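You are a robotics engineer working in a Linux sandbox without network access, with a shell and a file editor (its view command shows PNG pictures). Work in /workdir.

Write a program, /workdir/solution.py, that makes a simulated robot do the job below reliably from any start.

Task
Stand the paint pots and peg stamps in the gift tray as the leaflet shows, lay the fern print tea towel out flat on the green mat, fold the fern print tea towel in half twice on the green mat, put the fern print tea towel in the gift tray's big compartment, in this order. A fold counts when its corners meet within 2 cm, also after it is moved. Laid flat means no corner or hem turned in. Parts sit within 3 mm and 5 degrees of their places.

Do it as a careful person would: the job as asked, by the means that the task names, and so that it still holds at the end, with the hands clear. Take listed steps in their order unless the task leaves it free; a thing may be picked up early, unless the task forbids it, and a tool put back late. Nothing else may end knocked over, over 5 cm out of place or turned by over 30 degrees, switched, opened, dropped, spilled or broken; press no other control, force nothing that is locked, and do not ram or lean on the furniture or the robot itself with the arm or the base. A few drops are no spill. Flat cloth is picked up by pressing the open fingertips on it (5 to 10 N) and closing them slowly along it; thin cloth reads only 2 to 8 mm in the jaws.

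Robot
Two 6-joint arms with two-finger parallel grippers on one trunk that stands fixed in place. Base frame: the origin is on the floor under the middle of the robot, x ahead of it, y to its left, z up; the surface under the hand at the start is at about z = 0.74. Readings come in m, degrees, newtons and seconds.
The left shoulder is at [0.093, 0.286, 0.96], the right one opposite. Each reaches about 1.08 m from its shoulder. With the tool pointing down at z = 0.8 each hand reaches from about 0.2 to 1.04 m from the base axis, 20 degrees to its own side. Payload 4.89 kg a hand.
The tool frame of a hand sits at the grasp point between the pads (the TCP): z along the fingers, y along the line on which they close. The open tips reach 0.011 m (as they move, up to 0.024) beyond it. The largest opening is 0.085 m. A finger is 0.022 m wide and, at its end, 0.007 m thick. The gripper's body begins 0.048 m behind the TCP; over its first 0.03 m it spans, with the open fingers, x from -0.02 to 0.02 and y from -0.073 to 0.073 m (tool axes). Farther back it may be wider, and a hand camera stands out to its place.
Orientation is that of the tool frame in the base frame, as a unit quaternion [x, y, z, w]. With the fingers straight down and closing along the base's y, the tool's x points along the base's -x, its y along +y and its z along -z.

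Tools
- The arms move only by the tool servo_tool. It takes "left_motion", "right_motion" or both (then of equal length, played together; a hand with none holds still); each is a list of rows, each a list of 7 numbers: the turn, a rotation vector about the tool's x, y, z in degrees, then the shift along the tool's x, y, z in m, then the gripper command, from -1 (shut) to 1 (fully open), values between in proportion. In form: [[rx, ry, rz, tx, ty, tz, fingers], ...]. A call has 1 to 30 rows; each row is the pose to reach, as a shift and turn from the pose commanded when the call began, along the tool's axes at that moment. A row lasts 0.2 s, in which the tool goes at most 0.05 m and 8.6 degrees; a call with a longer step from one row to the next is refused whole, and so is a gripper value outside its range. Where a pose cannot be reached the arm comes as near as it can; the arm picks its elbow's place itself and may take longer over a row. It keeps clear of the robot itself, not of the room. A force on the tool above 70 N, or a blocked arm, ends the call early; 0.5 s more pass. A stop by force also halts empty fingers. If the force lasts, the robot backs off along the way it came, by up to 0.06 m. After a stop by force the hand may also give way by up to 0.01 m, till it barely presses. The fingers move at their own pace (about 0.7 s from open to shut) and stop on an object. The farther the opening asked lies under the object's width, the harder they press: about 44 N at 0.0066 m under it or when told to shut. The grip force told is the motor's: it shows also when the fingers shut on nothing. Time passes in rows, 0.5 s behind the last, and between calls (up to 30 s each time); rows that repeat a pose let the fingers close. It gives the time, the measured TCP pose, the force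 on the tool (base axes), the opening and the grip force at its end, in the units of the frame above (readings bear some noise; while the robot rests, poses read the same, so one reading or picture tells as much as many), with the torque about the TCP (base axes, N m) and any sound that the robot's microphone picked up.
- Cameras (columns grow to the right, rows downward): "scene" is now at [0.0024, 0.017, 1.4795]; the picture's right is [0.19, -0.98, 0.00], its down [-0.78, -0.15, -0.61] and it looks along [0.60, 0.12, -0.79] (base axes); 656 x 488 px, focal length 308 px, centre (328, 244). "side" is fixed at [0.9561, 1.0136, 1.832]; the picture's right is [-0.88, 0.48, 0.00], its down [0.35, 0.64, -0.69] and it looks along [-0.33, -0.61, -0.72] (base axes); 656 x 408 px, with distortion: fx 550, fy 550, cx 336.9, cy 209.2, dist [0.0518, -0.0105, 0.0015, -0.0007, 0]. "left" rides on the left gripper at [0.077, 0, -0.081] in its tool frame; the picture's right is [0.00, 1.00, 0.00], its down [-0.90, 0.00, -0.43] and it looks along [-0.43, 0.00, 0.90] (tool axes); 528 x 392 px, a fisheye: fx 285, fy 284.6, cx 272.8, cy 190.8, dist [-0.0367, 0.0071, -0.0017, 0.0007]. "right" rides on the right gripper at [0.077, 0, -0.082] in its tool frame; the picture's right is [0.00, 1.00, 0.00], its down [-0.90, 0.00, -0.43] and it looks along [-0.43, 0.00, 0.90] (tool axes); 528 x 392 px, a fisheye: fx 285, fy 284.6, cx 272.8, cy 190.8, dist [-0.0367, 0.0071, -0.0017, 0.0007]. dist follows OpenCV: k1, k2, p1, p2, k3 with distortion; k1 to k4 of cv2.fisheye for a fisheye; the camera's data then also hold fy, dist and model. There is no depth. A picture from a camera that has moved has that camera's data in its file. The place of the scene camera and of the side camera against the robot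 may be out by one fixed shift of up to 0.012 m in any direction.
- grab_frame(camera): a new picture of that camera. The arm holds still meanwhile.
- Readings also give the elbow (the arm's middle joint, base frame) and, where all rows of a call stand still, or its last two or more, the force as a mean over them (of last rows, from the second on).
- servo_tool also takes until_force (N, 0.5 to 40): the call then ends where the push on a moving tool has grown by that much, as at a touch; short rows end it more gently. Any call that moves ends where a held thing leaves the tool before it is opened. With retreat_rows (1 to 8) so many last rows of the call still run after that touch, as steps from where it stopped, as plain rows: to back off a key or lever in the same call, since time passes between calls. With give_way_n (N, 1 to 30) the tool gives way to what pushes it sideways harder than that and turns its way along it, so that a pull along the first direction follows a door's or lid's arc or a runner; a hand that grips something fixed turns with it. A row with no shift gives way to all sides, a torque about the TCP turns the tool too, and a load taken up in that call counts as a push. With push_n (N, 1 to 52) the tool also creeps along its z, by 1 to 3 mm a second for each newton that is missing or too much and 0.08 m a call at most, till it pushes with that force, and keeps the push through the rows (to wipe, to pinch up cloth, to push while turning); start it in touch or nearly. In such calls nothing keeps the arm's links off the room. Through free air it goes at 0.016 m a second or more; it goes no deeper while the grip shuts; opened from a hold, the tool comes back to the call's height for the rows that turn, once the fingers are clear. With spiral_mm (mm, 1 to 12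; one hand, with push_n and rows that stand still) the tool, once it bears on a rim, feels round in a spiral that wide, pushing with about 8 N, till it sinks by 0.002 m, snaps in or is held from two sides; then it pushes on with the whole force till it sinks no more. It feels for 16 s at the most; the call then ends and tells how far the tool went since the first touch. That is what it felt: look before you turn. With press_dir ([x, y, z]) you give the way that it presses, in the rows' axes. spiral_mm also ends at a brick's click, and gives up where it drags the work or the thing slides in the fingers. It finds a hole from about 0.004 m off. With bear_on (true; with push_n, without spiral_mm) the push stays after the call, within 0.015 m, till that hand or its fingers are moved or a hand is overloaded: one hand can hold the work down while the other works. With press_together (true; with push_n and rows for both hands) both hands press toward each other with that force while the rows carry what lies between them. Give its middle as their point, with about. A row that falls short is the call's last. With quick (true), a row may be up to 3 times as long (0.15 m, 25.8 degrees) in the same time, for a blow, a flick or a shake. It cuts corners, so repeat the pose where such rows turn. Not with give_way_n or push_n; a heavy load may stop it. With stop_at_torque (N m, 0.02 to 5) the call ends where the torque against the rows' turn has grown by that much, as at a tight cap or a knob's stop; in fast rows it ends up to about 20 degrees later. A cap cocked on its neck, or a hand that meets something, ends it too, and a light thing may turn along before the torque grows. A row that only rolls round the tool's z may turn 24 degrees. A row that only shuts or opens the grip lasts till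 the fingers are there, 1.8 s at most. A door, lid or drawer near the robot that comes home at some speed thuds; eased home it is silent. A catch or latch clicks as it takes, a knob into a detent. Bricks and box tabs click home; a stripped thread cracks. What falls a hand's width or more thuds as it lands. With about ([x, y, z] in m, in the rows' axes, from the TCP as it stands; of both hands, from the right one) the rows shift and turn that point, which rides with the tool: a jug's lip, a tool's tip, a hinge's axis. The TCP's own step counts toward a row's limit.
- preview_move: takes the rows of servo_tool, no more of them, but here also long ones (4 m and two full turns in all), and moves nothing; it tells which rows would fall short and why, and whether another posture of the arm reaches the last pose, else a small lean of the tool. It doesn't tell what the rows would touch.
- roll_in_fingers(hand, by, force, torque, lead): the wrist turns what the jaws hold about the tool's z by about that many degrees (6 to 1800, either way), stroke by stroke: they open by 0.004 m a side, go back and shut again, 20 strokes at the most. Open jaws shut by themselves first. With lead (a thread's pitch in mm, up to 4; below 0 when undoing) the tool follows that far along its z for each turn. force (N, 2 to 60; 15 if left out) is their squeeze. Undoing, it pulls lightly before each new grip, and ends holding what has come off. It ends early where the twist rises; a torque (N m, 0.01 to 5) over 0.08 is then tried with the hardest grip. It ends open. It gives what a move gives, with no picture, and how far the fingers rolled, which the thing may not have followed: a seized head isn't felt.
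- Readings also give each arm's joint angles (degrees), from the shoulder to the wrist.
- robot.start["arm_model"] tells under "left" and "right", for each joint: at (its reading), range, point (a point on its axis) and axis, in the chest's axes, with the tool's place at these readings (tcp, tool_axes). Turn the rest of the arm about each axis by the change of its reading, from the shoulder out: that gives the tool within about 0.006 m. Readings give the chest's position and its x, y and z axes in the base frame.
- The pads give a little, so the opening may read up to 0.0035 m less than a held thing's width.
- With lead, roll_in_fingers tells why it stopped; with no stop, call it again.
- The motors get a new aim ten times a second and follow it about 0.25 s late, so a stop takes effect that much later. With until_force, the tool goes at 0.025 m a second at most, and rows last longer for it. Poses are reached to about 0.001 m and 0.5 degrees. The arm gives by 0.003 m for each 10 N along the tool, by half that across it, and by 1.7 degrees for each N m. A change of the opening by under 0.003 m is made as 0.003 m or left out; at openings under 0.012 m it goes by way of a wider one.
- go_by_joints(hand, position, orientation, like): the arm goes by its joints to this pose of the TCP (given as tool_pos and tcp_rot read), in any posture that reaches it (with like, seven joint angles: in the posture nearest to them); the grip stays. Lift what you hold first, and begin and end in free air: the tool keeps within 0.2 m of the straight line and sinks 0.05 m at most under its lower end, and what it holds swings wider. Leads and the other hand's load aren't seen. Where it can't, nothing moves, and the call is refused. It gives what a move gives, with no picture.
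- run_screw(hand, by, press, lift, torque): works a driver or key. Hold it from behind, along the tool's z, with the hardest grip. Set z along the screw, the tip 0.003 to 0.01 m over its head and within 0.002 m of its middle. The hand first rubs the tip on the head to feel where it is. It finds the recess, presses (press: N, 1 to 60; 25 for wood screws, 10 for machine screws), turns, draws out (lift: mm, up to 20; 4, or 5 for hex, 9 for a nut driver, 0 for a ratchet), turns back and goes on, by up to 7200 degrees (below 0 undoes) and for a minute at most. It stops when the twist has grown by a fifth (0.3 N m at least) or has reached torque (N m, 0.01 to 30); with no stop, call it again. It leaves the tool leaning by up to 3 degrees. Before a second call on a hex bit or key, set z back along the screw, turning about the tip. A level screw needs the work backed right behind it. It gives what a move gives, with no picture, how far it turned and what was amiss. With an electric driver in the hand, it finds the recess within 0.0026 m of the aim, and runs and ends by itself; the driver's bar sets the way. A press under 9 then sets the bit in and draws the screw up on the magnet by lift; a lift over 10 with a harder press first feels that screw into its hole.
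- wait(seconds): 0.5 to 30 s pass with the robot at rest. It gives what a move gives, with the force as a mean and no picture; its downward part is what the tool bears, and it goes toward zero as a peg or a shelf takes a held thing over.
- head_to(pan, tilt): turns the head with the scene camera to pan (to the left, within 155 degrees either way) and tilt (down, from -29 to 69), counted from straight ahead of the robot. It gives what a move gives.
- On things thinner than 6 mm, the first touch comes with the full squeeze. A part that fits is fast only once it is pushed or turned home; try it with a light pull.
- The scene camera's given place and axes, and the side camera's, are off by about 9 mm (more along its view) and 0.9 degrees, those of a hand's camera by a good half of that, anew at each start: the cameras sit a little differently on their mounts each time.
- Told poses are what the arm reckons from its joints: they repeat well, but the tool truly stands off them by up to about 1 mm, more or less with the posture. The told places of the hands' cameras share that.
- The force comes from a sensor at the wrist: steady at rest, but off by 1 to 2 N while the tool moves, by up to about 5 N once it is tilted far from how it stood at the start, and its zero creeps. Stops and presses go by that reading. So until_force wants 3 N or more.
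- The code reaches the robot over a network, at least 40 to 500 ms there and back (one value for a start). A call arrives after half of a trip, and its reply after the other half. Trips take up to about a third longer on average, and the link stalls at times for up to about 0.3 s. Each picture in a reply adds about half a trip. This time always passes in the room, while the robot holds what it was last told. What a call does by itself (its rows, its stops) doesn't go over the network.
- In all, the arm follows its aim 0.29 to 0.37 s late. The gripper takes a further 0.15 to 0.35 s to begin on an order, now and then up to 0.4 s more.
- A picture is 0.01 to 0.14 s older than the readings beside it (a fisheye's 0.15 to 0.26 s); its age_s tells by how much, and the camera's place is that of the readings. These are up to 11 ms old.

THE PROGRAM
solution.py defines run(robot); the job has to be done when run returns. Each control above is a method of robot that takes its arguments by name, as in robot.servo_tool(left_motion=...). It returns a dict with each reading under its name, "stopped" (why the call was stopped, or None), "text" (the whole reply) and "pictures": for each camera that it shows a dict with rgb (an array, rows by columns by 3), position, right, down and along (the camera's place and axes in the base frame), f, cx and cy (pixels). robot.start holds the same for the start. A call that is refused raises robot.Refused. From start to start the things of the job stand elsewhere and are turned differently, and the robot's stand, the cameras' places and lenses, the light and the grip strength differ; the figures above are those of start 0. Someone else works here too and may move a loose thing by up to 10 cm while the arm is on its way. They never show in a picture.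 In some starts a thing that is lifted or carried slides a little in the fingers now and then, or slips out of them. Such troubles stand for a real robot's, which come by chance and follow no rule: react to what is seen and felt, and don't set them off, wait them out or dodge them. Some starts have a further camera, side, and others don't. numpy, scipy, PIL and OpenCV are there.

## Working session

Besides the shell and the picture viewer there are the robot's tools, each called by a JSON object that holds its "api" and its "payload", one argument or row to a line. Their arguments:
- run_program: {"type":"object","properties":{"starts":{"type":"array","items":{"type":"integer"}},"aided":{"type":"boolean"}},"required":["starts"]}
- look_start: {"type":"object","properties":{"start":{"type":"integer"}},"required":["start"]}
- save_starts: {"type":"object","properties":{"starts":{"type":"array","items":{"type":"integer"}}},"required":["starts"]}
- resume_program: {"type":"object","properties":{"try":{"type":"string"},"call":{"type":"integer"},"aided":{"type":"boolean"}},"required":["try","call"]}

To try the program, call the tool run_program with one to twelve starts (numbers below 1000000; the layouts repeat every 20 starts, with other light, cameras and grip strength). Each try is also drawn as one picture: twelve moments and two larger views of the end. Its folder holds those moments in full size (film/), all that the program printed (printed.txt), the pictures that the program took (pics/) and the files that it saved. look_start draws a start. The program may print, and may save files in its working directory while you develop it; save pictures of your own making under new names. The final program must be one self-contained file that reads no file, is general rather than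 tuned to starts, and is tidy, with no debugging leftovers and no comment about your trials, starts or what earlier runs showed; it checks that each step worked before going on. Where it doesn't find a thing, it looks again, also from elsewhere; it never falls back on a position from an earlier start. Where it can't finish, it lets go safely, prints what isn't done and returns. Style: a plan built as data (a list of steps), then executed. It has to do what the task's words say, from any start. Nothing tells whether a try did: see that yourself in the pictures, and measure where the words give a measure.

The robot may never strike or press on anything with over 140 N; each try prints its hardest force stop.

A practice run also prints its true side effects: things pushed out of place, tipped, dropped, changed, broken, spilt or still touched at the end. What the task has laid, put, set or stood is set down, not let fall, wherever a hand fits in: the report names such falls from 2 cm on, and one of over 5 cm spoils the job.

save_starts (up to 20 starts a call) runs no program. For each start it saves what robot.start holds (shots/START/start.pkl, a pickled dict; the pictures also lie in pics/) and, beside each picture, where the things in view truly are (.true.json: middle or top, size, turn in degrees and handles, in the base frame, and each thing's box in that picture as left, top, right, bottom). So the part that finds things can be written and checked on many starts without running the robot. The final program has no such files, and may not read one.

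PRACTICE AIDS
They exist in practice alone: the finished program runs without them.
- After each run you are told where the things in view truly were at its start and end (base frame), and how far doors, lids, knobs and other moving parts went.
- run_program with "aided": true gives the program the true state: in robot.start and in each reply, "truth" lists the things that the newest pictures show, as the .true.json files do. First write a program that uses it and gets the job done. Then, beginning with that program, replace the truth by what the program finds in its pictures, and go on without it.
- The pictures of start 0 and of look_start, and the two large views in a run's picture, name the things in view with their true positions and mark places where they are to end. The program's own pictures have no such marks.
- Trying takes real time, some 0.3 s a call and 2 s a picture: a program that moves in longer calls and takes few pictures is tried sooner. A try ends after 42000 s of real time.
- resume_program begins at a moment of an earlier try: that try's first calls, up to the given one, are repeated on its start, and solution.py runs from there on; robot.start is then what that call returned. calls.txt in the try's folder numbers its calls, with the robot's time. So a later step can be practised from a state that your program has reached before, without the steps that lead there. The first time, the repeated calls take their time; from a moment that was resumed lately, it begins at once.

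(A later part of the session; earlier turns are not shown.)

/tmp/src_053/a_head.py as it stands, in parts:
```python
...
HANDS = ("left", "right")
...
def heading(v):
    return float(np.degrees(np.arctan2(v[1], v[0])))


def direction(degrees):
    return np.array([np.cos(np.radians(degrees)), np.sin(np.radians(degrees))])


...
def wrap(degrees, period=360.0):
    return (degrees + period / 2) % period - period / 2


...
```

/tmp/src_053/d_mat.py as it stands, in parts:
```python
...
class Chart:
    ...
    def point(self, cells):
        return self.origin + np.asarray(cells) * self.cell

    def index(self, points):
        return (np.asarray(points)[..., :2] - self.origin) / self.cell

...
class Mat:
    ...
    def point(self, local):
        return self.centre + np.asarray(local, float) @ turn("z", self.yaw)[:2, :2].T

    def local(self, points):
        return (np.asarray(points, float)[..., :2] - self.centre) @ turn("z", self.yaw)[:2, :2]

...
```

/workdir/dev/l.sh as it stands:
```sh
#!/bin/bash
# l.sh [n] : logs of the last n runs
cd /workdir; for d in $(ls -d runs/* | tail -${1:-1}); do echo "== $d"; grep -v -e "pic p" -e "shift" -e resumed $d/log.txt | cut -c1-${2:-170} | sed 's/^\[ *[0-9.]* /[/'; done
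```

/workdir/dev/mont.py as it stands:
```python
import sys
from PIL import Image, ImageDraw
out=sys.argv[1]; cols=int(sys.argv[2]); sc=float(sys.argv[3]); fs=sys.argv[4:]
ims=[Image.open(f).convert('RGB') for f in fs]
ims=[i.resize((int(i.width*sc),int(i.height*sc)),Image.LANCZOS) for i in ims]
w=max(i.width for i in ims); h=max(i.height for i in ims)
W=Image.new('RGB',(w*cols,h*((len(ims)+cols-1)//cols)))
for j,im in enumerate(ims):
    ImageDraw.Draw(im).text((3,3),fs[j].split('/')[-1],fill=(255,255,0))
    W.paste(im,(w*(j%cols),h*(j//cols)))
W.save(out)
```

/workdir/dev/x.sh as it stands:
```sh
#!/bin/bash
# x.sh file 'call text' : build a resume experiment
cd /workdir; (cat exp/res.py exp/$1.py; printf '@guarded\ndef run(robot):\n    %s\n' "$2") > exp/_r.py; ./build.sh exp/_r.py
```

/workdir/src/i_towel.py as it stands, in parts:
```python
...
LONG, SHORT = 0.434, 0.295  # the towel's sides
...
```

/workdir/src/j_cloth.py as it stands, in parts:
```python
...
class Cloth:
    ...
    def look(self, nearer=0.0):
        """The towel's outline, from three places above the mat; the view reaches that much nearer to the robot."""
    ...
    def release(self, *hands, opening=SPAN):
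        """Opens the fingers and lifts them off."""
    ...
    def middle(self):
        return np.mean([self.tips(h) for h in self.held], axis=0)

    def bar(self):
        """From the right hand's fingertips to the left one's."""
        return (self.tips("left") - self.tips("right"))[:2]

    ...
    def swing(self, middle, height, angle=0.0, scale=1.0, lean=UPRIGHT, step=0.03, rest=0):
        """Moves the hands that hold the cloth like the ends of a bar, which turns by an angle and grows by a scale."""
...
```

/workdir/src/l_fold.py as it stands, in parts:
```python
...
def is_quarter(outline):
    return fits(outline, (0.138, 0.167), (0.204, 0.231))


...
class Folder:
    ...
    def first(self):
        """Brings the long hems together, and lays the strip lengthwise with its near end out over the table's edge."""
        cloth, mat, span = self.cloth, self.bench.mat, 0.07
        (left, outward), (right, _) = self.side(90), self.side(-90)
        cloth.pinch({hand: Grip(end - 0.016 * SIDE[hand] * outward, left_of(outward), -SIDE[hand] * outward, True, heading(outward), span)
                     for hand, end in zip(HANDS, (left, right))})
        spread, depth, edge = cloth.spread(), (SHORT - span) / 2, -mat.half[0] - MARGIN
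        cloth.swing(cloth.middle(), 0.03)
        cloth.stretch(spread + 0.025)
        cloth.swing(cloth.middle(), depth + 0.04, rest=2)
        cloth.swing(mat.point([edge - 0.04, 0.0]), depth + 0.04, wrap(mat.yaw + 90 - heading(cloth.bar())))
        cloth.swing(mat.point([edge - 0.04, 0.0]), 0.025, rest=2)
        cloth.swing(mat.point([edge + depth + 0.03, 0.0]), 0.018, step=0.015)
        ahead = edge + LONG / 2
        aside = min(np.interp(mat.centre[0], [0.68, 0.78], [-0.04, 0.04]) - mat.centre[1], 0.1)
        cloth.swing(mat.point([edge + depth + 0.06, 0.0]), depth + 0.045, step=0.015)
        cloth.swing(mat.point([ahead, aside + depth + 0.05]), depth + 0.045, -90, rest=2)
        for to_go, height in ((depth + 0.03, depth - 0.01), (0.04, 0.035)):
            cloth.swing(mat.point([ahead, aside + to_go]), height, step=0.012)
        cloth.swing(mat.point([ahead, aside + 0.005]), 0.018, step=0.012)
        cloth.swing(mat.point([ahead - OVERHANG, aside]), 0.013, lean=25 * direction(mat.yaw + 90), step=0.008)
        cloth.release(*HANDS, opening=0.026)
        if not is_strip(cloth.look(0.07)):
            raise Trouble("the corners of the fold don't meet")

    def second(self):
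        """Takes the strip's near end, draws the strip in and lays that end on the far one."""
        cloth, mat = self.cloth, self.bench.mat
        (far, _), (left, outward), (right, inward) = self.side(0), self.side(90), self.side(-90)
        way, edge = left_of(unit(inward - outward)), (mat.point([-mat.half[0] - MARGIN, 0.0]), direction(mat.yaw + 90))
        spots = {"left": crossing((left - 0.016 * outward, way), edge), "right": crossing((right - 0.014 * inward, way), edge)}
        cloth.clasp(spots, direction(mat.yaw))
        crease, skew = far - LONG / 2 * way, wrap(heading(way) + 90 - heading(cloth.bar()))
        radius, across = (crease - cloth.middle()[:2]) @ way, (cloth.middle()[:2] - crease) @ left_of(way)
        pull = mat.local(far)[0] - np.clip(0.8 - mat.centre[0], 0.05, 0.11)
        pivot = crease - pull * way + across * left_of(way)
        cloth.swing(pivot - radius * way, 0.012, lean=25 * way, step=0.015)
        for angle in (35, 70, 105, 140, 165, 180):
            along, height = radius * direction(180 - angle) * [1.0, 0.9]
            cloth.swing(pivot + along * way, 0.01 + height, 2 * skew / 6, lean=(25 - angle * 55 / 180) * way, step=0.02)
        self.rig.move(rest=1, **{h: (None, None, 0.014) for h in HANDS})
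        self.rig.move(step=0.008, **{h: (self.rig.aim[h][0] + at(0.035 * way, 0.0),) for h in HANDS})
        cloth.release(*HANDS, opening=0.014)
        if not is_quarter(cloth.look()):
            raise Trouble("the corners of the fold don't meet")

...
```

```bash
cd /workdir && dev/l.sh 1 220; ls runs/058_start0 runs/058_start0/film | head -80; cat src/j_cloth.py
```

```text
== runs/058_start0
[c7] o01 area 0.98 [0.2, 0.6, 0.6, 0.6] [439. 293.] T [[410, -147, 741], [413, 285, 741], [698, 285, 742], [695, -149, 742]] open 0.98 top 0.752 sides [432, 285, 434, 285]
[c7] START ab 432 cd 434 bc 285 da 285 ac 519 bd 518 a(410,-147,1) b(413,285,1) c(698,285,2) d(695,-149,2)
[c17] pinch left [557.  269.4] yaw 91 tilt 0 w 0.0025 took 21 b [-20, 112, 1]
[c17] pinch right [ 557.8 -130.7] yaw 91 tilt 0 w 0.0029 took 21 d [21, -112, 0]
[c19] s02 swing tip [556.4 268.3  26.2] [2.5, 2.9] a(445,-148,1) b(444,287,1) c(667,288,2) d(670,-149,2)
[c20]    stop: stopped in row 5 (right hand): touch  ([0.5571, 0.2754, 0.7903], [-0.1, -1.9, -0.3], 0.0025) ([0.5571, -0.1364, 0.7895], [0.9, 2.1, -0.4], 0.0029)
[c22] stretch 0.399 -> 0.408 of 0.423 [0.0025, 0.0029] ['c [-10, -105, 25]', 'd [12, -109, 25]']
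[c24] s04 swing tip [557.2 273.4 152.5] [2.5, 2.9] a(550,-147,33) b(559,285,35) c(561,288,36) d(563,-146,32)
[c26] s05 swing tip [305.1 274.1 152.5] [2.5, 2.9] a(307,-147,33) b(314,285,35) c(315,288,37) d(313,-145,32)
[c28] s06 swing tip [305.1 274.1  25.1] [2.5, 2.9] a(300,-146,-94) b(301,286,-92) c(302,289,-90) d(310,-145,-95)
[c30] s07 swing tip [487.5 274.5  18. ] [2.5, 2.9] a(376,-145,1) b(376,287,1) c(381,291,1) d(381,-147,1)
[c32] s08 swing tip [517.2 274.6 157.5] [2.5, 2.9] a(515,-146,38) b(522,286,40) c(525,290,40) d(524,-142,37)
[c34] s09 swing tip [766.4 123.3 157.4] [2.5, 2.9] a(347,119,38) b(779,126,39) c(778,124,40) d(349,114,37)
[c36] s10 swing tip [766.7 103.3 102.5] [2.5, 2.9] a(346,114,1) b(781,117,2) c(778,108,1) d(348,100,1)
[c38] s11 swing tip [766.9   1.   35.1] [2.5, 2.9] a(349,108,1) b(781,106,1) c(780,101,1) d(343,99,1)
[c40] s12 swing tip [767.  -34.1  18.1] [2.5, 2.9] a(348,80,1) b(783,76,1) c(781,72,1) d(343,72,1)
[c42] s13 swing tip [743.  -39.3  13. ] [2.5, 2.9] a(325,75,-5) b(758,74,1) c(756,70,1) d(323,70,-10)
[c45] s14 release tip [743.2 -68.8  76.5] [26.4, 25.6] a(326,74,-2) b(758,75,1) c(757,71,1) d(324,68,-7)
[c53] o02 area 0.51 [0.3, 0.6, 0.7, 1.4] [154. 439.] T [[326, 74, 738], [758, 75, 741], [757, 71, 741], [324, 68, 733]] open 0.51 top 0.752 sides [432, 4, 433, 8]
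[c53] FOLD ab 432 cd 433 bc 4 da 8 ac 431 bd 434 [146.9 152.1 436.  439. ] [1.9 1.7 7.4 3.9] a(326,74,-2) b(758,75,1) c(757,71,1) d(324,68,-7)
[c58] CLASP [0.0025, 0.0036] ['d [3, -1, -23]', 'd [-123, 0, -22]'] a(329,71,26) b(754,74,1) c(753,70,1) d(329,64,23)
[c60] s15 swing tip [266.5  60.8  11.7] [2.5, 2.9] a(256,71,33) b(676,71,1) c(675,67,1) d(256,65,31)
[c62] s16 swing tip [303.1  61.  114. ] [2.5, 2.9] a(298,71,137) b(672,71,1) c(672,67,1) d(298,65,136)
[c64] s17 swing tip [399.1  61.4 180.1] [2.5, 2.9] a(398,71,203) b(672,71,1) c(672,67,1) d(398,65,202)
[c66] s18 swing tip [520.1  62.3 184.9] [2.5, 2.9] a(524,73,208) b(672,71,1) c(672,67,1) d(523,66,207)
[c68] s19 swing tip [622.2  62.7 126.2] [2.5, 2.9] a(630,73,147) b(672,71,1) c(672,67,1) d(629,66,147)
[c70] s20 swing tip [662.2  62.8  56.7] [2.5, 2.9] a(672,73,77) b(672,71,1) c(672,67,1) d(672,66,77)
[c72] s21 swing tip [669.   62.9  10.1] [2.5, 2.9] a(681,73,30) b(673,72,2) c(672,67,1) d(680,66,31)
[c77] s22 release tip [739.1  63.3  70.2] [14.4, 14.1] a(735,72,2) b(679,71,2) c(678,66,1) d(731,68,4)
[c85] o03 area 0.29 [0.3, 0.4, 0.6, 0.8] [156. 246.] T [[735, 72, 742], [679, 71, 742], [678, 66, 741], [731, 68, 744]] open 0.29 top 0.756 sides [56, 5, 53, 6]
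[c85] TROUBLE the corners of the fold don't meet
[c85] FOLD ab 56 cd 53 bc 5 da 6 ac 57 bd 52 [152.  153.1 242.5 245.8] [3.6 2.9 3.7 4. ] a(735,72,2) b(679,71,2) c(678,66,1) d(731,68,4)
runs/058_start0:
calls.txt
film
film.png
log.txt
o01.json
o01.png
o02.json
o02.png
o03.json
o03.png
p001_left.json
p001_left.png
p002_left.json
p002_left.png
p003_left.json
p003_left.png
p004_left.json
p004_left.png
p005_right.json
p005_right.png
p006_left.json
p006_left.png
p007_left.json
p007_left.png
p008_left.json
p008_left.png
p009_left.json
p009_left.png
p010_left.json
p010_left.png
p011_right.json
p011_right.png
p012_left.json
p012_left.png
p013_left.json
p013_left.png
p014_left.json
p014_left.png
pics
printed.txt
s01.png
s02.png
s03.png
s04.png
s05.png
s06.png
s07.png
s08.png
s09.png
s10.png
s11.png
s12.png
s13.png
s14.png
s15.png
s16.png
s17.png
s18.png
s19.png
s20.png
s21.png
s22.png
solution.py

runs/058_start0/film:
00_296s.png
01_296s.png
02_312s.png
03_312s.png
04_329s.png
05_329s.png
06_349s.png
07_370s.png
08_395s.png
09_395s.png
10_416s.png
11_433s.png
# ---------------------------------------------------------------- handling cloth

SPAN = 0.04  # the opening from which the fingers gather cloth
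PRESS = 9.0  # newtons, with which they bear on it
INSET = 0.011  # from a hem to the middle of the fingertips
SCOOP = 0.014  # how far a finger slides under an edge
BRINK = 0.006  # from a corner to the inner face of the finger that is set on it
CAMERA = np.array([0.077, 0.0, -0.081])  # in the tool's frame
EMPTY = 0.0015  # shut fingers that read less hold no cloth
MARGIN = 0.04  # from the mat to the table's front edge
UPRIGHT = np.zeros(2)


class Grip:
    """A pinch: the fingers meet at spot, both moving or only the one that goes along."""

    def __init__(self, spot, along, inward, centred=False, yaw=0.0, span=SPAN, pitch=0.0):
        self.spot, self.along, self.inward = np.array(spot), unit(along), unit(inward)
        self.centred, self.yaw, self.span, self.pitch = centred, yaw, span, pitch
        self.bulk = 0.0  # the way in which the towel leaves the fingers, counted from their yaw

    @classmethod
    def at_corner(cls, tip, along, inward):
        return cls(tip + (SPAN + BRINK) * along + INSET * inward, along, inward)

    @property
    def start(self):
        """Where the middle between the open fingers is."""
        return self.spot - self.along * self.span / 2 * (not self.centred)


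class Cloth:
    """Looks at the towel, pinches it, lifts it and lays it down."""

    def __init__(self, bench):
        self.bench, self.rig = bench, bench.rig
        self.held = {}  # the grip of each hand that holds the towel
        self.outward = {}
        self.outline = None

    def look(self, nearer=0.0):
        """The towel's outline, from three places above the mat; the view reaches that much nearer to the robot."""
        rig, mat, pictures = self.rig, self.bench.mat, []
        hand = "right" if "left" in self.held else "left"
        if not self.held:
            self.bench.park(OTHER[hand])
        rig.rise(hand, CRUISE)
        for ahead, aside in ((0.04, 0.18), (-0.18, 0.1), (0.0, -0.02 if self.held else -0.06)):
            for back in np.arange(0, 0.2, 0.02):
                axes = tool(0, np.degrees(np.arctan2(back - ahead - nearer, 0.4)) - 12)
                place = at(mat.point([ahead - back, SIDE[hand] * aside]), TABLE + 0.4) - axes @ CAMERA
                if rig.room(hand, place, axes) > 6:
                    break
            rig.go(hand, (place, axes, WIDE), rest=1)
            pictures.append(rig.picture(hand))
        self.outline = Outline(pictures, mat, nearer)
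        return self.outline

    def look_at_tray(self):
        bench = self.bench
        return towel_at_tray(bench.look("left", bench.tray.point(COMPARTMENT), 0.3), bench.tray, bench.mat)

    def find(self):
        """The towel's outline; if too little of it is on the mat, it is first fetched from in or beside the tray."""
        with contextlib.suppress(Trouble):
            if self.look().area > 0.1 * LONG * SHORT:
                return self.outline
        tray, (points, depths) = self.bench.tray, self.look_at_tray()
        local = tray.local(points)
        free = (np.abs(local - COMPARTMENT) < COMPARTMENT_HALF - 0.04).all(1) | (np.abs(local) > tray.half + 0.04).any(1)
        if (depths[free] > 0.012).any():
            grip = Grip(points[np.argmax(depths * free)], direction(tray.yaw), direction(tray.yaw + 90), centred=True)
            axes = self.stance("left", grip)
            if axes is None or self.bench.travel("left", self.touching(grip.spot, axes, SPAN) + 0.09 * UP, axes, SPAN):
                raise Trouble("a hand doesn't get to the towel")
            grip.yaw = yaw_of(axes)
            self.gather({"left": grip})
            self.put_down()
        return self.look()

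    def stance(self, hand, grip):
        """Tool axes for a pinch, as upright and as near the grip's yaw as the arm allows; None if out of reach."""
        yaw = grip.yaw + wrap(heading(grip.along) + 90 - grip.yaw, 180)
        for pitch in grip.pitch + np.array([0, 8, -8, 16, -16, 24, -24]):
            for axes in (tool(yaw, pitch), tool(wrap(yaw + 180), pitch)):
                rooms = (self.rig.room(hand, self.touching(spot, axes, 0.0) + lift * UP, axes)
                         for spot, lift in ((grip.start, 0.09), (grip.spot, 0.0)))
                if abs(yaw_of(axes)) < max(135, abs(grip.yaw) + 10) and all(room > 4 for room in rooms):
                    return axes
        return None

    def aloft(self, hand, tips, yaw, lean=UPRIGHT):
        """The pose with the fingertips at a place, leaning as told or as nearly so as the arm allows."""
        choices = []
        for slant in sorted(range(-36, 61, 6), key=abs):
            axes = leaning([slant, 0]) @ leaning(lean) @ tool(yaw, self.held[hand].pitch)
            place = tips - tip_reach(0.0) * axes[:, 2]
            choices.append((self.rig.room(hand, place, axes), place, axes))
            if choices[-1][0] > 12:
                break
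        return max(choices, key=lambda choice: choice[0])[1:]

    def tips(self, hand):
        place, axes = self.rig.aim[hand]
        return place + tip_reach(0.0) * axes[:, 2]

    def touching(self, spot, axes, opening):
        """Where the TCP is with the fingertips on the table at a spot."""
        return at(spot, TABLE + 0.011 * abs(axes[2, 0])) - tip_reach(opening) * axes[:, 2]

    def approach(self, hand, grip, axes):
        """Brings the open fingers over a grip, and corrects the grip by a close look."""
        rig = self.rig
        if axes is None or rig.go(hand, (self.touching(grip.start, axes, SPAN) + 0.09 * UP, axes, grip.span), rest=1):
            raise Trouble("a hand doesn't get to the towel")
        shift = self.outline.shift(rig.picture(hand), grip.start, self.bench.mat)
        if shift is None:
            raise Trouble("the towel isn't where it was")
        grip.spot, grip.yaw = grip.spot + shift, yaw_of(axes)
        grip.bulk = heading(grip.inward + grip.along * (not grip.centred)) - grip.yaw

    def pinch(self, grips):
        for hand in sorted(grips):
            self.approach(hand, grips[hand], self.stance(hand, grips[hand]))
        self.gather(grips)

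    def gather(self, grips):
        """Presses the open fingertips of one hand or both on the cloth under them and closes them along it."""
        rig = self.rig
        places = {h: self.touching(grip.start, rig.aim[h][1], grip.span) for h, grip in grips.items()}
        if rig.move(**{h: (place + 0.02 * UP,) for h, place in places.items()}):
            raise Trouble("a hand doesn't get to the towel")
        rig.move(step=0.005, options={"until_force": 5}, **{h: (place + 0.003 * UP,) for h, place in places.items()})
        rig.move(rest=1, options={"push_n": PRESS}, **{h: (None,) for h in grips})
        tracks = {}
        for hand, grip in grips.items():
            poses = []
            for share in (0.25, 0.5, 0.75, 1.0):
                poses += [(None, None, grip.span * (1 - share))]
                poses += [(rig.aim[hand][0] + at(share * (grip.spot - grip.start), 0.0),)] * (not grip.centred)
            tracks[hand] = rig.track(hand, poses + [(None,)])
            self.outward[hand] = -np.sign(grip.along @ rig.aim[hand][1][:2, 1])
        rig.play(tracks, push_n=PRESS)
        if any(rig.width(hand) < EMPTY for hand in grips):
            self.release(*grips)
            raise Trouble("the fingers didn't get hold of the towel")
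        self.held.update(grips)

    def scoop(self, hand, edge, outward):
        """Slides one finger along the mat under a raised edge, and closes the other one on it."""
        rig, grip = self.rig, Grip(edge, outward, -outward, centred=True, span=0.034)
        for tilt in (40, 35, 30, 25):
            axes = leaning(-tilt * outward) @ tool(wrap(heading(outward) - 90))
            if all(rig.room(hand, self.touching(edge + 0.02 * outward, axes, 0.0) + lift * UP, axes) > 4 for lift in (0.0, 0.09)):
                break
        self.approach(hand, grip, axes)
        under = axes[:, 1] * np.sign(axes[:2, 1] @ outward)

        def jaw(out, opening):
            """The TCP's place with the lower fingertip on the table, that far outside the edge."""
            tip = at(grip.spot + out * outward, TABLE - 0.007 * under[2])
            return tip - under * opening / 2 - tip_reach(opening) * axes[:, 2]

        start = jaw(0.012, grip.span)
        if rig.go(hand, (start + 0.012 * UP,)):
            raise Trouble("a hand doesn't get to the towel")
        rig.go(hand, (start - 0.004 * UP,), step=0.004, until_force=4)
        lift = (rig.aim[hand][0][2] - start[2] + 0.0012) * UP
        poses = [(start + lift,), (jaw(-SCOOP, grip.span) + lift,), (None,)]
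        for opening in np.linspace(grip.span, 0, 5)[1:]:
            poses += [(None, None, opening), (jaw(-SCOOP, max(opening, 0.006)) + lift,)]
        stopped = rig.go(hand, *poses, step=0.006, rest=2)
        self.held[hand] = grip
        self.check(stopped)

    def clasp(self, spots, way):
        """Takes the end that stands out over the table's edge by its faces: the lower fingers rise under it at two spots."""
        rig, tracks = self.rig, {}
        for hand, spot in spots.items():
            grip = Grip(spot, way, way, True, heading(way) - 90 * SIDE[hand])
            axes = leaning(38 * way) @ tool(grip.yaw)
            under = -axes[:, 1] * np.sign(axes[2, 1])

            def jaw(out, height, opening):
                """The pose with the lower pad's tip that far outside the edge, and that high."""
                return at(spot - out * way, TABLE + height) - under * opening / 2 - tip_reach(opening) * axes[:, 2], axes, opening

            if rig.go(hand, jaw(0.03, 0.1, 0.07)):
                raise Trouble("a hand doesn't get to the towel")
            poses = [jaw(0.035, -0.028, 0.07), jaw(0.008, -0.028, 0.07), jaw(0.006, -0.012, 0.07), jaw(0.004, 0.003, 0.07)]
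            for wider, opening in ((0.07, 0.05), (0.05, 0.03), (0.03, 0.012), (0.012, 0.0)):
                poses += [jaw(0.004, 0.003, wider)[:2] + (opening,), jaw(0.004, 0.003, max(opening, 0.003))[:2] + (opening,)]
            tracks[hand] = rig.track(hand, poses, step=0.02) + poses[-1:] * 2
            self.held[hand] = grip
        self.check(rig.play(tracks))

    def check(self, stopped):
        """Makes sure that a move went through with the cloth still in the fingers."""
        if any(self.rig.width(hand) < EMPTY for hand in self.held):
            raise Trouble("the towel isn't in the fingers")
        if stopped:
            raise Trouble("a hand didn't get there with the towel")

    def release(self, *hands, opening=SPAN):
        """Opens the fingers and lifts them off."""
        rig = self.rig
        rig.move(rest=1, **{h: (None, None, opening) for h in hands})
        clear = {h: (rig.aim[h][0] - 0.07 * rig.aim[h][1][:, 2],) for h in hands}
        if rig.move(step=0.025, **clear):
            rig.move(step=0.025, **clear)
        self.held = {h: grip for h, grip in self.held.items() if h not in hands}

    def smooth_out(self):
        """Lets go by undoing the pinch: the loose end is swept under the outer finger, which draws the ridge flat."""
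        rig, tracks = self.rig, {}
        for hand in self.held:
            axes, spot = rig.aim[hand][1], self.tips(hand)[:2]
            way = self.outward[hand] * unit(axes[:2, 1])

            def pose(out, lift, opening=0.0):
                return (self.touching(spot + out * way, axes, opening) + lift * UP,)

            poses = [pose(0, 0.02), pose(-0.006, 0.011), pose(-0.012, 0.005), pose(-0.014, 0.001), pose(-0.014, 0.001), pose(0, 0.001)]
            for opening in np.linspace(0, SPAN, 5)[1:]:
                poses += [pose(opening / 2, 0.001, opening), (None, None, opening)]
            tracks[hand] = rig.track(hand, poses)
        rig.play(tracks)
        self.release(*tracks)

    def trail(self, hand):
        """Lets the towel hang from one hand, and draws it out along the mat toward that hand's side."""
        rig, mat, side, grip = self.rig, self.bench.mat, SIDE[hand], self.held[hand]
        self.bench.park(OTHER[hand])
        yaw = wrap(-90 * side - grip.bulk)
        yaw = yaw if abs(yaw) < 120 else wrap(yaw + 180)
        ahead = min(0.0, 0.72 - mat.centre[0])
        top, *way_down = (self.aloft(hand, at(mat.point([ahead, aside * side]), TABLE + height), yaw)
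                          for aside, height in ((-0.15, 0.535), (-0.12, 0.49), (0.05, 0.32), (0.25, 0.12), (0.3, 0.09)))
        halfway = self.aloft(hand, at((self.tips(hand) + top[0]) / 2, TABLE + 0.33), (yaw + grip.yaw) / 2)
        grip.yaw = yaw
        self.check(rig.go(hand, halfway, top, step=0.035, rest=4))
        self.check(rig.go(hand, *way_down, step=0.03))

    def middle(self):
        return np.mean([self.tips(h) for h in self.held], axis=0)

    def bar(self):
        """From the right hand's fingertips to the left one's."""
        return (self.tips("left") - self.tips("right"))[:2]

    def spread(self):
        return float(np.linalg.norm(self.bar()))

    def swing(self, middle, height, angle=0.0, scale=1.0, lean=UPRIGHT, step=0.03, rest=0):
        """Moves the hands that hold the cloth like the ends of a bar, which turns by an angle and grows by a scale."""
        hands, centre, goal = sorted(self.held), self.middle(), at(middle, TABLE + height)

        def tips(hand, share):
            arm = (self.tips(hand) - centre) * [1 + share * (scale - 1), 1 + share * (scale - 1), 1 - share]
            return centre + share * (goal - centre) + turn("z", share * angle) @ arm

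        first = {h: self.rig.aim[h][1] for h in hands}
        for grip in self.held.values():
            limit = max(150, abs(grip.yaw))
            grip.yaw = np.clip(grip.yaw + angle, -limit, limit)
        last = {h: self.aloft(h, tips(h, 1.0), self.held[h].yaw, lean)[1] for h in hands}
        turning = max(10 * Rotation.from_matrix(first[h].T @ between(first[h], last[h], 0.1)).magnitude() for h in hands)
        longest = max(distance(tips(h, 0.0), tips(h, 0.1)) for h in hands) * 10
        rows = int(max(longest / step, turning / 0.12)) + 1
        tracks = {h: [] for h in hands}
        for hand in hands:
            for share in np.r_[np.linspace(0, 1, rows + 1)[1:], [1.0] * rest]:
                axes = between(first[hand], last[hand], share)
                tracks[hand].append((tips(hand, share) - tip_reach(0.0) * axes[:, 2], axes, 0.0))
        self.check(self.rig.play(tracks))

    def stretch(self, longest):
        """Draws the hands apart till the cloth between them is taut, or they are that far apart."""
        rig = self.rig
        way, slack = unit(self.tips("left") - self.tips("right")), longest - self.spread()
        if slack > 0.004 and rig.move(step=0.0025, options={"until_force": 3.5},
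                                      **{h: (rig.aim[h][0] + SIDE[h] * way * slack / 2,) for h in HANDS}):
            rig.move(**{h: (rig.aim[h][0] - SIDE[h] * way * 0.002,) for h in HANDS})
        self.check(None)

    def hoist(self):
        """Hangs the towel between both hands, taut, over the middle of the mat; gives how far apart they are."""
        mat = self.bench.mat
        near = mat.point([min(0.0, 0.72 - mat.centre[0]), 0.0])
        self.swing((self.middle()[:2] + near) / 2, 0.17, scale=0.96)
        self.swing(near, LONG + 0.01, wrap(mat.yaw + 90 - heading(self.bar())), rest=2)
        self.stretch(np.hypot(LONG, SHORT) - 0.02)
        return self.spread()

    def lay_out(self, away, depth, end, floor=0.0):
        """Lays down what hangs that deep so that it trails: away from the robot (1) over the table's edge, or toward it (-1)."""
        mat = self.bench.mat
        if away > 0:
            drag = end[0] + mat.half[0] + MARGIN + 0.025 - depth
            course = (drag, -0.03), (drag + 0.03, 0.02), (0.03, 0.04)
        else:
            drag = min(mat.half[0] - 0.025 - end[0] - depth, 0.09)
            course = (drag, -0.025), (0.01 + drag / 2, 0.015), (0.015, 0.06)
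        for k, (to_drag, laid) in enumerate(course):
            spot = mat.point([end[0] - away * (depth - laid + to_drag), end[1]])
            self.swing(spot, floor + depth - laid, step=0.02 if k else 0.03, rest=0 if k else 3)
        self.swing(mat.point(end), floor + 0.022, step=0.02, rest=1)

    def free_empty_hands(self):
        for hand in [h for h in self.held if self.rig.width(h) < EMPTY]:
            self.release(hand)

    def put_down(self):
        """Lowers what the hands still hold onto the mat and lets go."""
        rig, mat = self.rig, self.bench.mat
        self.free_empty_hands()
        if len(self.held) == 1:
            hand = next(iter(self.held))
            self.bench.park(OTHER[hand])
            tips = self.tips(hand)
            spot = mat.point(np.clip(mat.local(tips), [-0.03, -0.1], [0.03, 0.1]))
            high = max(tips[2], TABLE + 0.4 * (distance(spot, tips[:2]) > 0.15))
            way = at(tips, high), at(spot, high), at(spot, TABLE + 0.04)
            rig.go(hand, *(self.aloft(hand, place, self.held[hand].yaw) for place in way), step=0.03)
        elif self.held:
            shift = at(mat.centre - self.middle()[:2], 0.0)
            rig.move(step=0.03, **{h: (rig.aim[h][0] + shift,) for h in HANDS})
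            rig.move(step=0.03, **{h: (rig.aim[h][0] + (TABLE + 0.04 - self.tips(h)[2]) * UP,) for h in HANDS})
        if self.held:
            self.release(*self.held)
```

View /workdir/runs/058_start0/film.png

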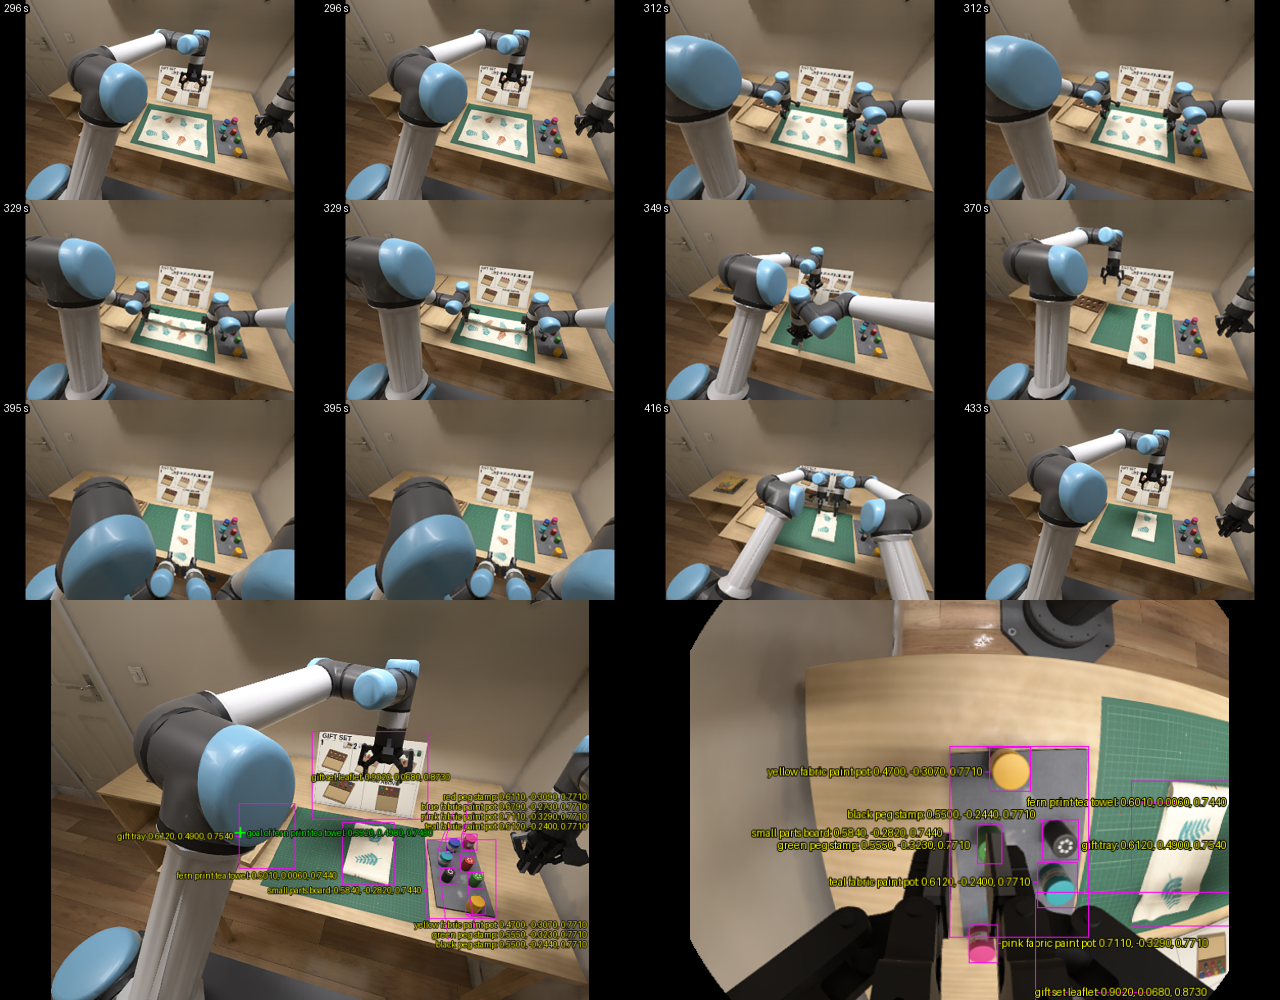

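```bash
cd /workdir && python - <<'E'
import re
p='src/l_fold.py'; s=open(p).read()
old=s[s.index("        crease, skew = far"):s.index("        if not is_quarter(cloth.look()):")]
new='''        skew, reach = wrap(heading(way) + 90 - heading(cloth.bar())), (far - cloth.middle()[:2]) @ way
        start = cloth.middle()[:2] - (mat.local(far)[0] - np.clip(0.8 - mat.centre[0], 0.05, 0.11)) * way
        radius = reach - LONG / 2 - 0.005
        cloth.swing(start, 0.012, lean=25 * way, step=0.015)
        for angle in (35, 70, 105, 140, 165, 180):
            along, height = radius * direction(180 - angle) * [1.0, 0.88]
            cloth.swing(start + (radius + along) * way, 0.018 + height, 2 * skew / 6, lean=(25 - angle * 55 / 180) * way, step=0.02)
        cloth.release(*HANDS, opening=0.03)
'''
s=s.replace(old,new)
s=s.replace("cloth.swing(mat.point([edge + depth + 0.03, 0.0]), 0.018, step=0.015)","cloth.swing(mat.point([edge + depth + 0.055, 0.0]), 0.018, step=0.015)")
s=s.replace("cloth.swing(mat.point([edge + depth + 0.06, 0.0]), depth + 0.045, step=0.015)","cloth.swing(mat.point([edge + depth + 0.08, 0.0]), depth + 0.045, step=0.015)")
open(p,'w').write(s)
E
grep -n "^LONG\|^SHORT\|LONG, SHORT =" src/*.py; cat exp/r16.py; dev/x.sh r16 'name, bench, rig, cloth = resumed(robot); folds(bench, cloth, 0, 2)'; python dev/mont.py dev/m.png 4 0.5 runs/058_start0/s{14,15,16,18,20,21,22}.png runs/058_start0/o03.png
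```

```text
src/i_towel.py:3:LONG, SHORT = 0.434, 0.295  # the towel's sides
def legs(rig, what, hands, cam=None):
    snap(rig, cam or hands[0]); C = np.array(TRUTH['fern print tea towel']['own_corners']); txt = ''
    tips = {h: rig.pose(h)[0] + tip_reach(rig.width(h)) * rig.pose(h)[1][:, 2] for h in hands}
    bar = unit(tips['left'] - tips['right']) if len(hands) > 1 else rig.pose(hands[0])[1][:, 0]
    d = (C - np.mean(list(tips.values()), 0)) * 1000; out = d @ bar; leg = np.linalg.norm(d - np.outer(out, bar), axis=1)
    log(f"s{_state['s']:02d}", what, [round(rig.width(h) * 1000, 1) for h in hands], ' '.join(f"{'abcd'[k]}{leg[k]:.0f}/{out[k]:.0f}" for k in range(4)))
def true_tray(rig):
    snap(rig, 'scene'); t = TRUTH['gift tray']; return Tray(t['centre'][:2], t['yaw'])
def in_tray(tray):
    C = np.array(TRUTH['fern print tea towel']['own_corners']); m = np.array(TRUTH['fern print tea towel']['centre'])
    return f"mid {(tray.local(m) - COMPARTMENT) * 1000} z {np.round(C[:, 2] * 1000 - 745).astype(int).tolist()} top {TRUTH['fern print tea towel']['top_z']}"
def watch(rig):
    cams = ['scene'] + (['side'] if 'side' in rig.robot.start.get('pictures', {}) else [])
    try: rig.robot.grab_frame(camera='side'); cams = ['side']
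    except Exception: cams = ['scene']
    return cams
def folds(bench, cloth, first, last=3, cams=None):
    f = Folder(cloth); bench.tray = true_tray(bench.rig); cloth.look(); log('START', fold_truth(), corner_text())
    spy_swings(*(cams or watch(bench.rig)))
    _clasp = Cloth.clasp
    def clasp(self, *a):
        try: _clasp(self, *a)
        finally:
            for h in HANDS: self.rig.picture(h)
            log('CLASP', [self.rig.width(h) for h in HANDS], [nearest_corner(self.rig, h) for h in HANDS], corner_text())
    Cloth.clasp = clasp
    for step in (f.first, f.second, f.stow)[first:last]:
        try: step()
        except Trouble as e:
            print(e); log('TROUBLE', e)
            if cloth.held: return
        o = cloth.outline; log('FOLD', fold_truth(), o.sides() * 1000, o.gaps() * 1000, corner_text()); print(fold_truth())
ATTR? outline min 545
2273 solution.py
```

{"api": "resume_program", "payload": {
  "try": "032_start0",
  "call": 141,
  "aided": true
}}

```text
start 0: the program ran to its end; ended at 423 s after 83 calls; force stops 0; side effects: none; picture: runs/059_start0/film.png
truly, at the start (base frame, m): gift tray middle [0.612, 0.49, 0.754], turned -98.0 degrees; teal fabric paint pot middle [0.612, -0.24, 0.771], turned -87.0 degrees; yellow fabric paint pot middle [0.47, -0.307, 0.771], turned 51.0 degrees; pink fabric paint pot middle [0.711, -0.329, 0.771], turned -5.0 degrees; blue fabric paint pot middle [0.679, -0.273, 0.771], turned -115.0 degrees; green peg stamp middle [0.555, -0.323, 0.771], turned 93.0 degrees; red peg stamp middle [0.611, -0.309, 0.771], turned 152.0 degrees; black peg stamp middle [0.55, -0.244, 0.771], turned 173.0 degrees; fern print tea towel middle [0.574, -0.001, 0.761], its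 own corners [[0.685, 0.059, 0.75], [0.612, -0.033, 0.741], [0.479, -0.048, 0.741], [0.48, 0.116, 0.744]], 24% lying open; green mat top [0.575, 0.07, 0.74], turned -90.0 degrees; gift tray's big compartment top [0.552, 0.498, 0.745], turned -98.0 degrees; small parts board middle [0.584, -0.282, 0.744], turned -87.0 degrees; gift set leaflet middle [0.902, 0.068, 0.873], turned -89.0 degrees
truly, at the end (base frame, m): gift tray middle [0.612, 0.49, 0.754], turned -98.0 degrees; teal fabric paint pot middle [0.612, -0.24, 0.771], turned -87.0 degrees; yellow fabric paint pot middle [0.47, -0.307, 0.771], turned 51.0 degrees; pink fabric paint pot middle [0.711, -0.329, 0.771], turned -5.0 degrees; blue fabric paint pot middle [0.679, -0.273, 0.771], turned -115.0 degrees; green peg stamp middle [0.555, -0.323, 0.771], turned 93.0 degrees; red peg stamp middle [0.611, -0.309, 0.771], turned 152.0 degrees; black peg stamp middle [0.55, -0.244, 0.771], turned 173.0 degrees; fern print tea towel middle [0.593, 0.004, 0.744], its own corners [[0.722, 0.073, 0.741], [0.67, 0.073, 0.741], [0.671, 0.066, 0.741], [0.711, 0.075, 0.743]], 28% lying open; green mat top [0.575, 0.07, 0.74], turned -90.0 degrees; gift tray's big compartment top [0.552, 0.498, 0.745], turned -98.0 degrees; small parts board middle [0.584, -0.282, 0.744], turned -87.0 degrees; gift set leaflet middle [0.902, 0.068, 0.873], turned -89.0 degrees
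ab 434 cd 432 bc 4 da 4 ac 433 bd 433
the corners of the fold don't meet
ab 52 cd 41 bc 7 da 11 ac 51 bd 41
t 422.4 real 576
```

```bash
cd /workdir && dev/l.sh 1 200 | tail -n +13
```

```text
[c32] s08 swing tip [537.4 276.6 157.5] [2.5, 2.5] a(539,-145,42) b(541,286,39) c(544,291,40) d(540,-140,37)
[c34] s09 swing tip [768.6 123.1 157.4] [2.5, 2.5] a(348,115,42) b(780,125,39) c(782,123,39) d(350,114,38)
[c36] s10 swing tip [768.6 103.1 102.5] [2.5, 2.5] a(347,114,1) b(783,117,1) c(781,106,1) d(351,103,1)
[c38] s11 swing tip [768.6   0.6  34.9] [2.5, 2.5] a(347,103,1) b(783,106,1) c(782,102,1) d(345,96,1)
[c40] s12 swing tip [768.5 -34.3  18. ] [2.5, 2.5] a(346,73,1) b(783,77,1) c(783,73,1) d(344,66,1)
[c42] s13 swing tip [744.4 -39.5  13. ] [2.5, 2.5] a(323,70,-4) b(759,74,1) c(758,70,1) d(325,67,-8)
[c45] s14 release tip [744.4 -69.2  76.4] [26.4, 26.4] a(324,70,-7) b(758,73,1) c(757,69,1) d(325,67,-9)
[c53] o02 area 0.51 [0.6, 0.9, 1.0, 1.2] [441. 154.] T [[324, 70, 733], [758, 73, 741], [757, 69, 741], [325, 67, 731]] open 0.51 top 0.753 sides [434, 4, 432, 4]
[c53] FOLD ab 434 cd 432 bc 4 da 4 ac 433 bd 433 [146.1 151.6 434.6 436.1] [1.4 1.9 8.2 6.9] a(324,70,-7) b(758,73,1) c(757,69,1) d(325,67,-9)
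[c58] CLASP [0.0025, 0.0025] ['d [5, -1, -22]', 'd [-123, 1, -21]'] a(327,68,28) b(753,74,1) c(753,69,1) d(329,65,23)
[c60] s15 swing tip [267.5  59.9   9.4] [2.5, 2.5] a(257,67,34) b(676,71,1) c(678,66,1) d(259,64,29)
[c62] s16 swing tip [303.9  60.3 116. ] [2.5, 2.5] a(298,68,142) b(670,71,1) c(672,66,1) d(299,65,137)
[c64] s17 swing tip [396.4  61.1 178.4] [2.5, 2.5] a(396,69,204) b(670,71,1) c(672,66,1) d(395,66,200)
[c66] s18 swing tip [512.9  61.7 182.8] [2.5, 2.5] a(516,70,208) b(670,71,1) c(672,66,1) d(515,66,204)
[c68] s19 swing tip [611.2  62.4 127.7] [2.5, 2.5] a(619,71,152) b(670,71,1) c(672,66,1) d(617,67,149)
[c70] s20 swing tip [649.9  62.7  62.1] [2.5, 2.5] a(661,70,85) b(670,71,1) c(672,66,1) d(659,67,82)
[c72] s21 swing tip [656.4  62.9  17.9] [2.5, 2.5] a(669,71,40) b(669,73,1) c(671,67,1) d(667,68,38)
[c75] s22 release tip [691.3  63.4  78.4] [30.4, 30.4] a(722,73,1) b(670,73,1) c(671,66,1) d(711,75,3)
[c83] o03 area 0.28 [0.5, 0.8, 1.0, 1.0] [155. 241.] T [[722, 73, 741], [670, 73, 741], [671, 66, 741], [711, 75, 743]] open 0.28 top 0.758 sides [52, 7, 41, 11]
[c83] TROUBLE the corners of the fold don't meet
[c83] FOLD ab 52 cd 41 bc 7 da 11 ac 51 bd 41 [151.1 153.  237.  241. ] [3.  2.7 5.2 4.3] a(722,73,1) b(670,73,1) c(671,66,1) d(711,75,3)
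```

```bash
cd /workdir && cat dev/crop.py | head -20; python - <<'E'
from PIL import Image
ims=[Image.open(f'/workdir/runs/059_start0/s{k}.png') for k in (19,20,21,22)]
print([i.size for i in ims])
E
python dev/mont.py dev/m.png 3 0.8 runs/059_start0/s{20,21,22}.png; ls runs/059_start0/p0*.png; tail -22 runs/059_start0/calls.txt | cut -c1-150
```

```text
# crop.py cols l t r b scale files...
import sys
from PIL import Image, ImageDraw
cols,l,t,r,b=map(int,sys.argv[1:6]); sc=float(sys.argv[6]); fs=sys.argv[7:]; w,h=int((r-l)*sc),int((b-t)*sc)
W=Image.new('RGB',(cols*w,h*((len(fs)+cols-1)//cols)))
for k,f in enumerate(fs):
    im=Image.open(f).convert('RGB').crop((l,t,r,b)).resize((w,h),Image.LANCZOS); ImageDraw.Draw(im).text((3,3),f.split('/')[-1],fill=(255,0,0)); W.paste(im,(w*(k%cols),h*(k//cols)))
W.save('/workdir/dev/m.png')
[(656, 408), (656, 408), (656, 408), (656, 408)]
runs/059_start0/p001_left.png
runs/059_start0/p002_left.png
runs/059_start0/p003_left.png
runs/059_start0/p004_left.png
runs/059_start0/p005_right.png
runs/059_start0/p006_left.png
runs/059_start0/p007_left.png
runs/059_start0/p008_left.png
runs/059_start0/p009_left.png
runs/059_start0/p010_left.png
runs/059_start0/p011_right.png
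runs/059_start0/p012_left.png
runs/059_start0/p013_left.png
runs/059_start0/p014_left.png
203 393.1 s grab_frame
204 396.2 s servo_tool
205 396.4 s grab_frame
206 398.6 s servo_tool
207 398.8 s grab_frame
208 401.0 s servo_tool
209 401.2 s grab_frame
210 403.0 s servo_tool
211 403.2 s grab_frame
212 404.9 s servo_tool
213 405.2 s grab_frame
214 407.1 s servo_tool
215 408.6 s servo_tool
216 408.8 s grab_frame
217 412.8 s servo_tool
218 414.1 s servo_tool
219 417.6 s servo_tool
220 417.8 s grab_frame
221 420.0 s servo_tool
222 420.2 s grab_frame
223 422.4 s servo_tool
224 422.6 s grab_frame
```

View /workdir/dev/m.png

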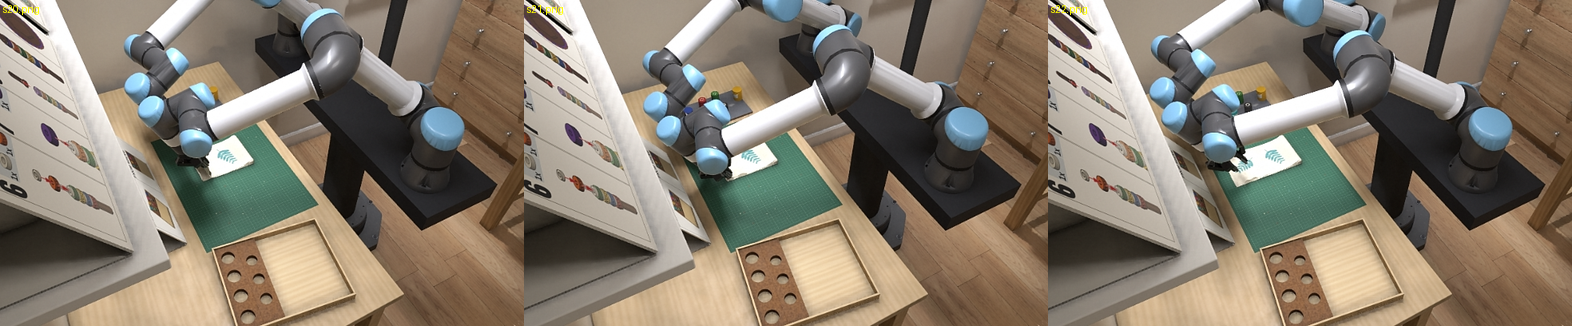

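```bash
cd /workdir && python dev/crop.py 3 190 120 370 260 2.6 runs/059_start0/s{17,18,19,20,21,22}.png
```

```text
(no output)
```

View /workdir/dev/m.png

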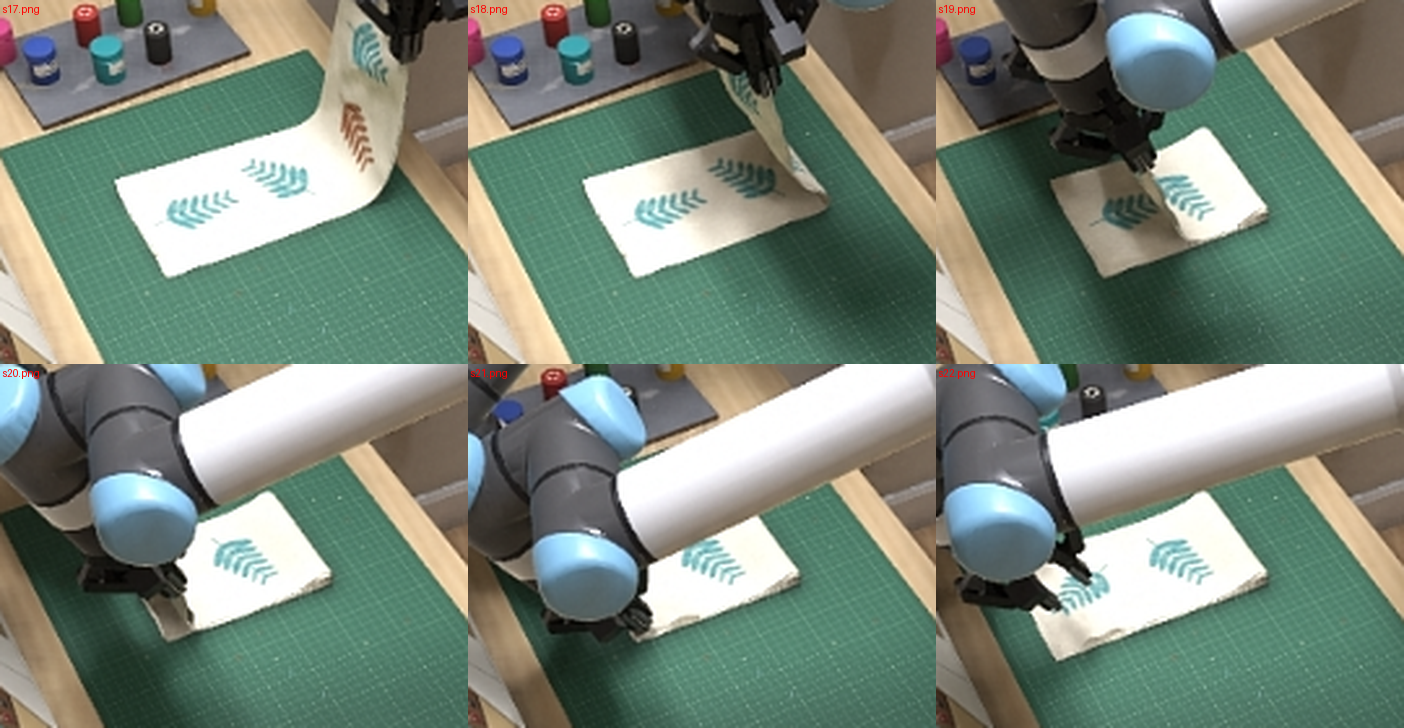

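```bash
cd /workdir && python - <<'E'
p='src/l_fold.py'; s=open(p).read()
old=s[s.index("        radius = reach - LONG / 2"):s.index("        cloth.release(*HANDS, opening=0.03)")]
new='''        half = reach - LONG / 2 - 0.01
        cloth.swing(start, 0.012, lean=25 * way, step=0.015)
        for along, height, lean in ((0.5, 0.48, 15), (1.0, 0.82, 0), (1.5, 0.42, -15), (1.82, 0.12, -25), (2.0, 0.0, -30)):
            cloth.swing(start + along * half * way, 0.018 + height * half, 2 * skew / 5, lean=lean * way, step=0.02)
'''
s=s.replace(old,new)
open(p,'w').write(s)
E
dev/x.sh r16 'name, bench, rig, cloth = resumed(robot); folds(bench, cloth, 0, 3)'
```

```text
ATTR? outline min 545
2272 solution.py
```

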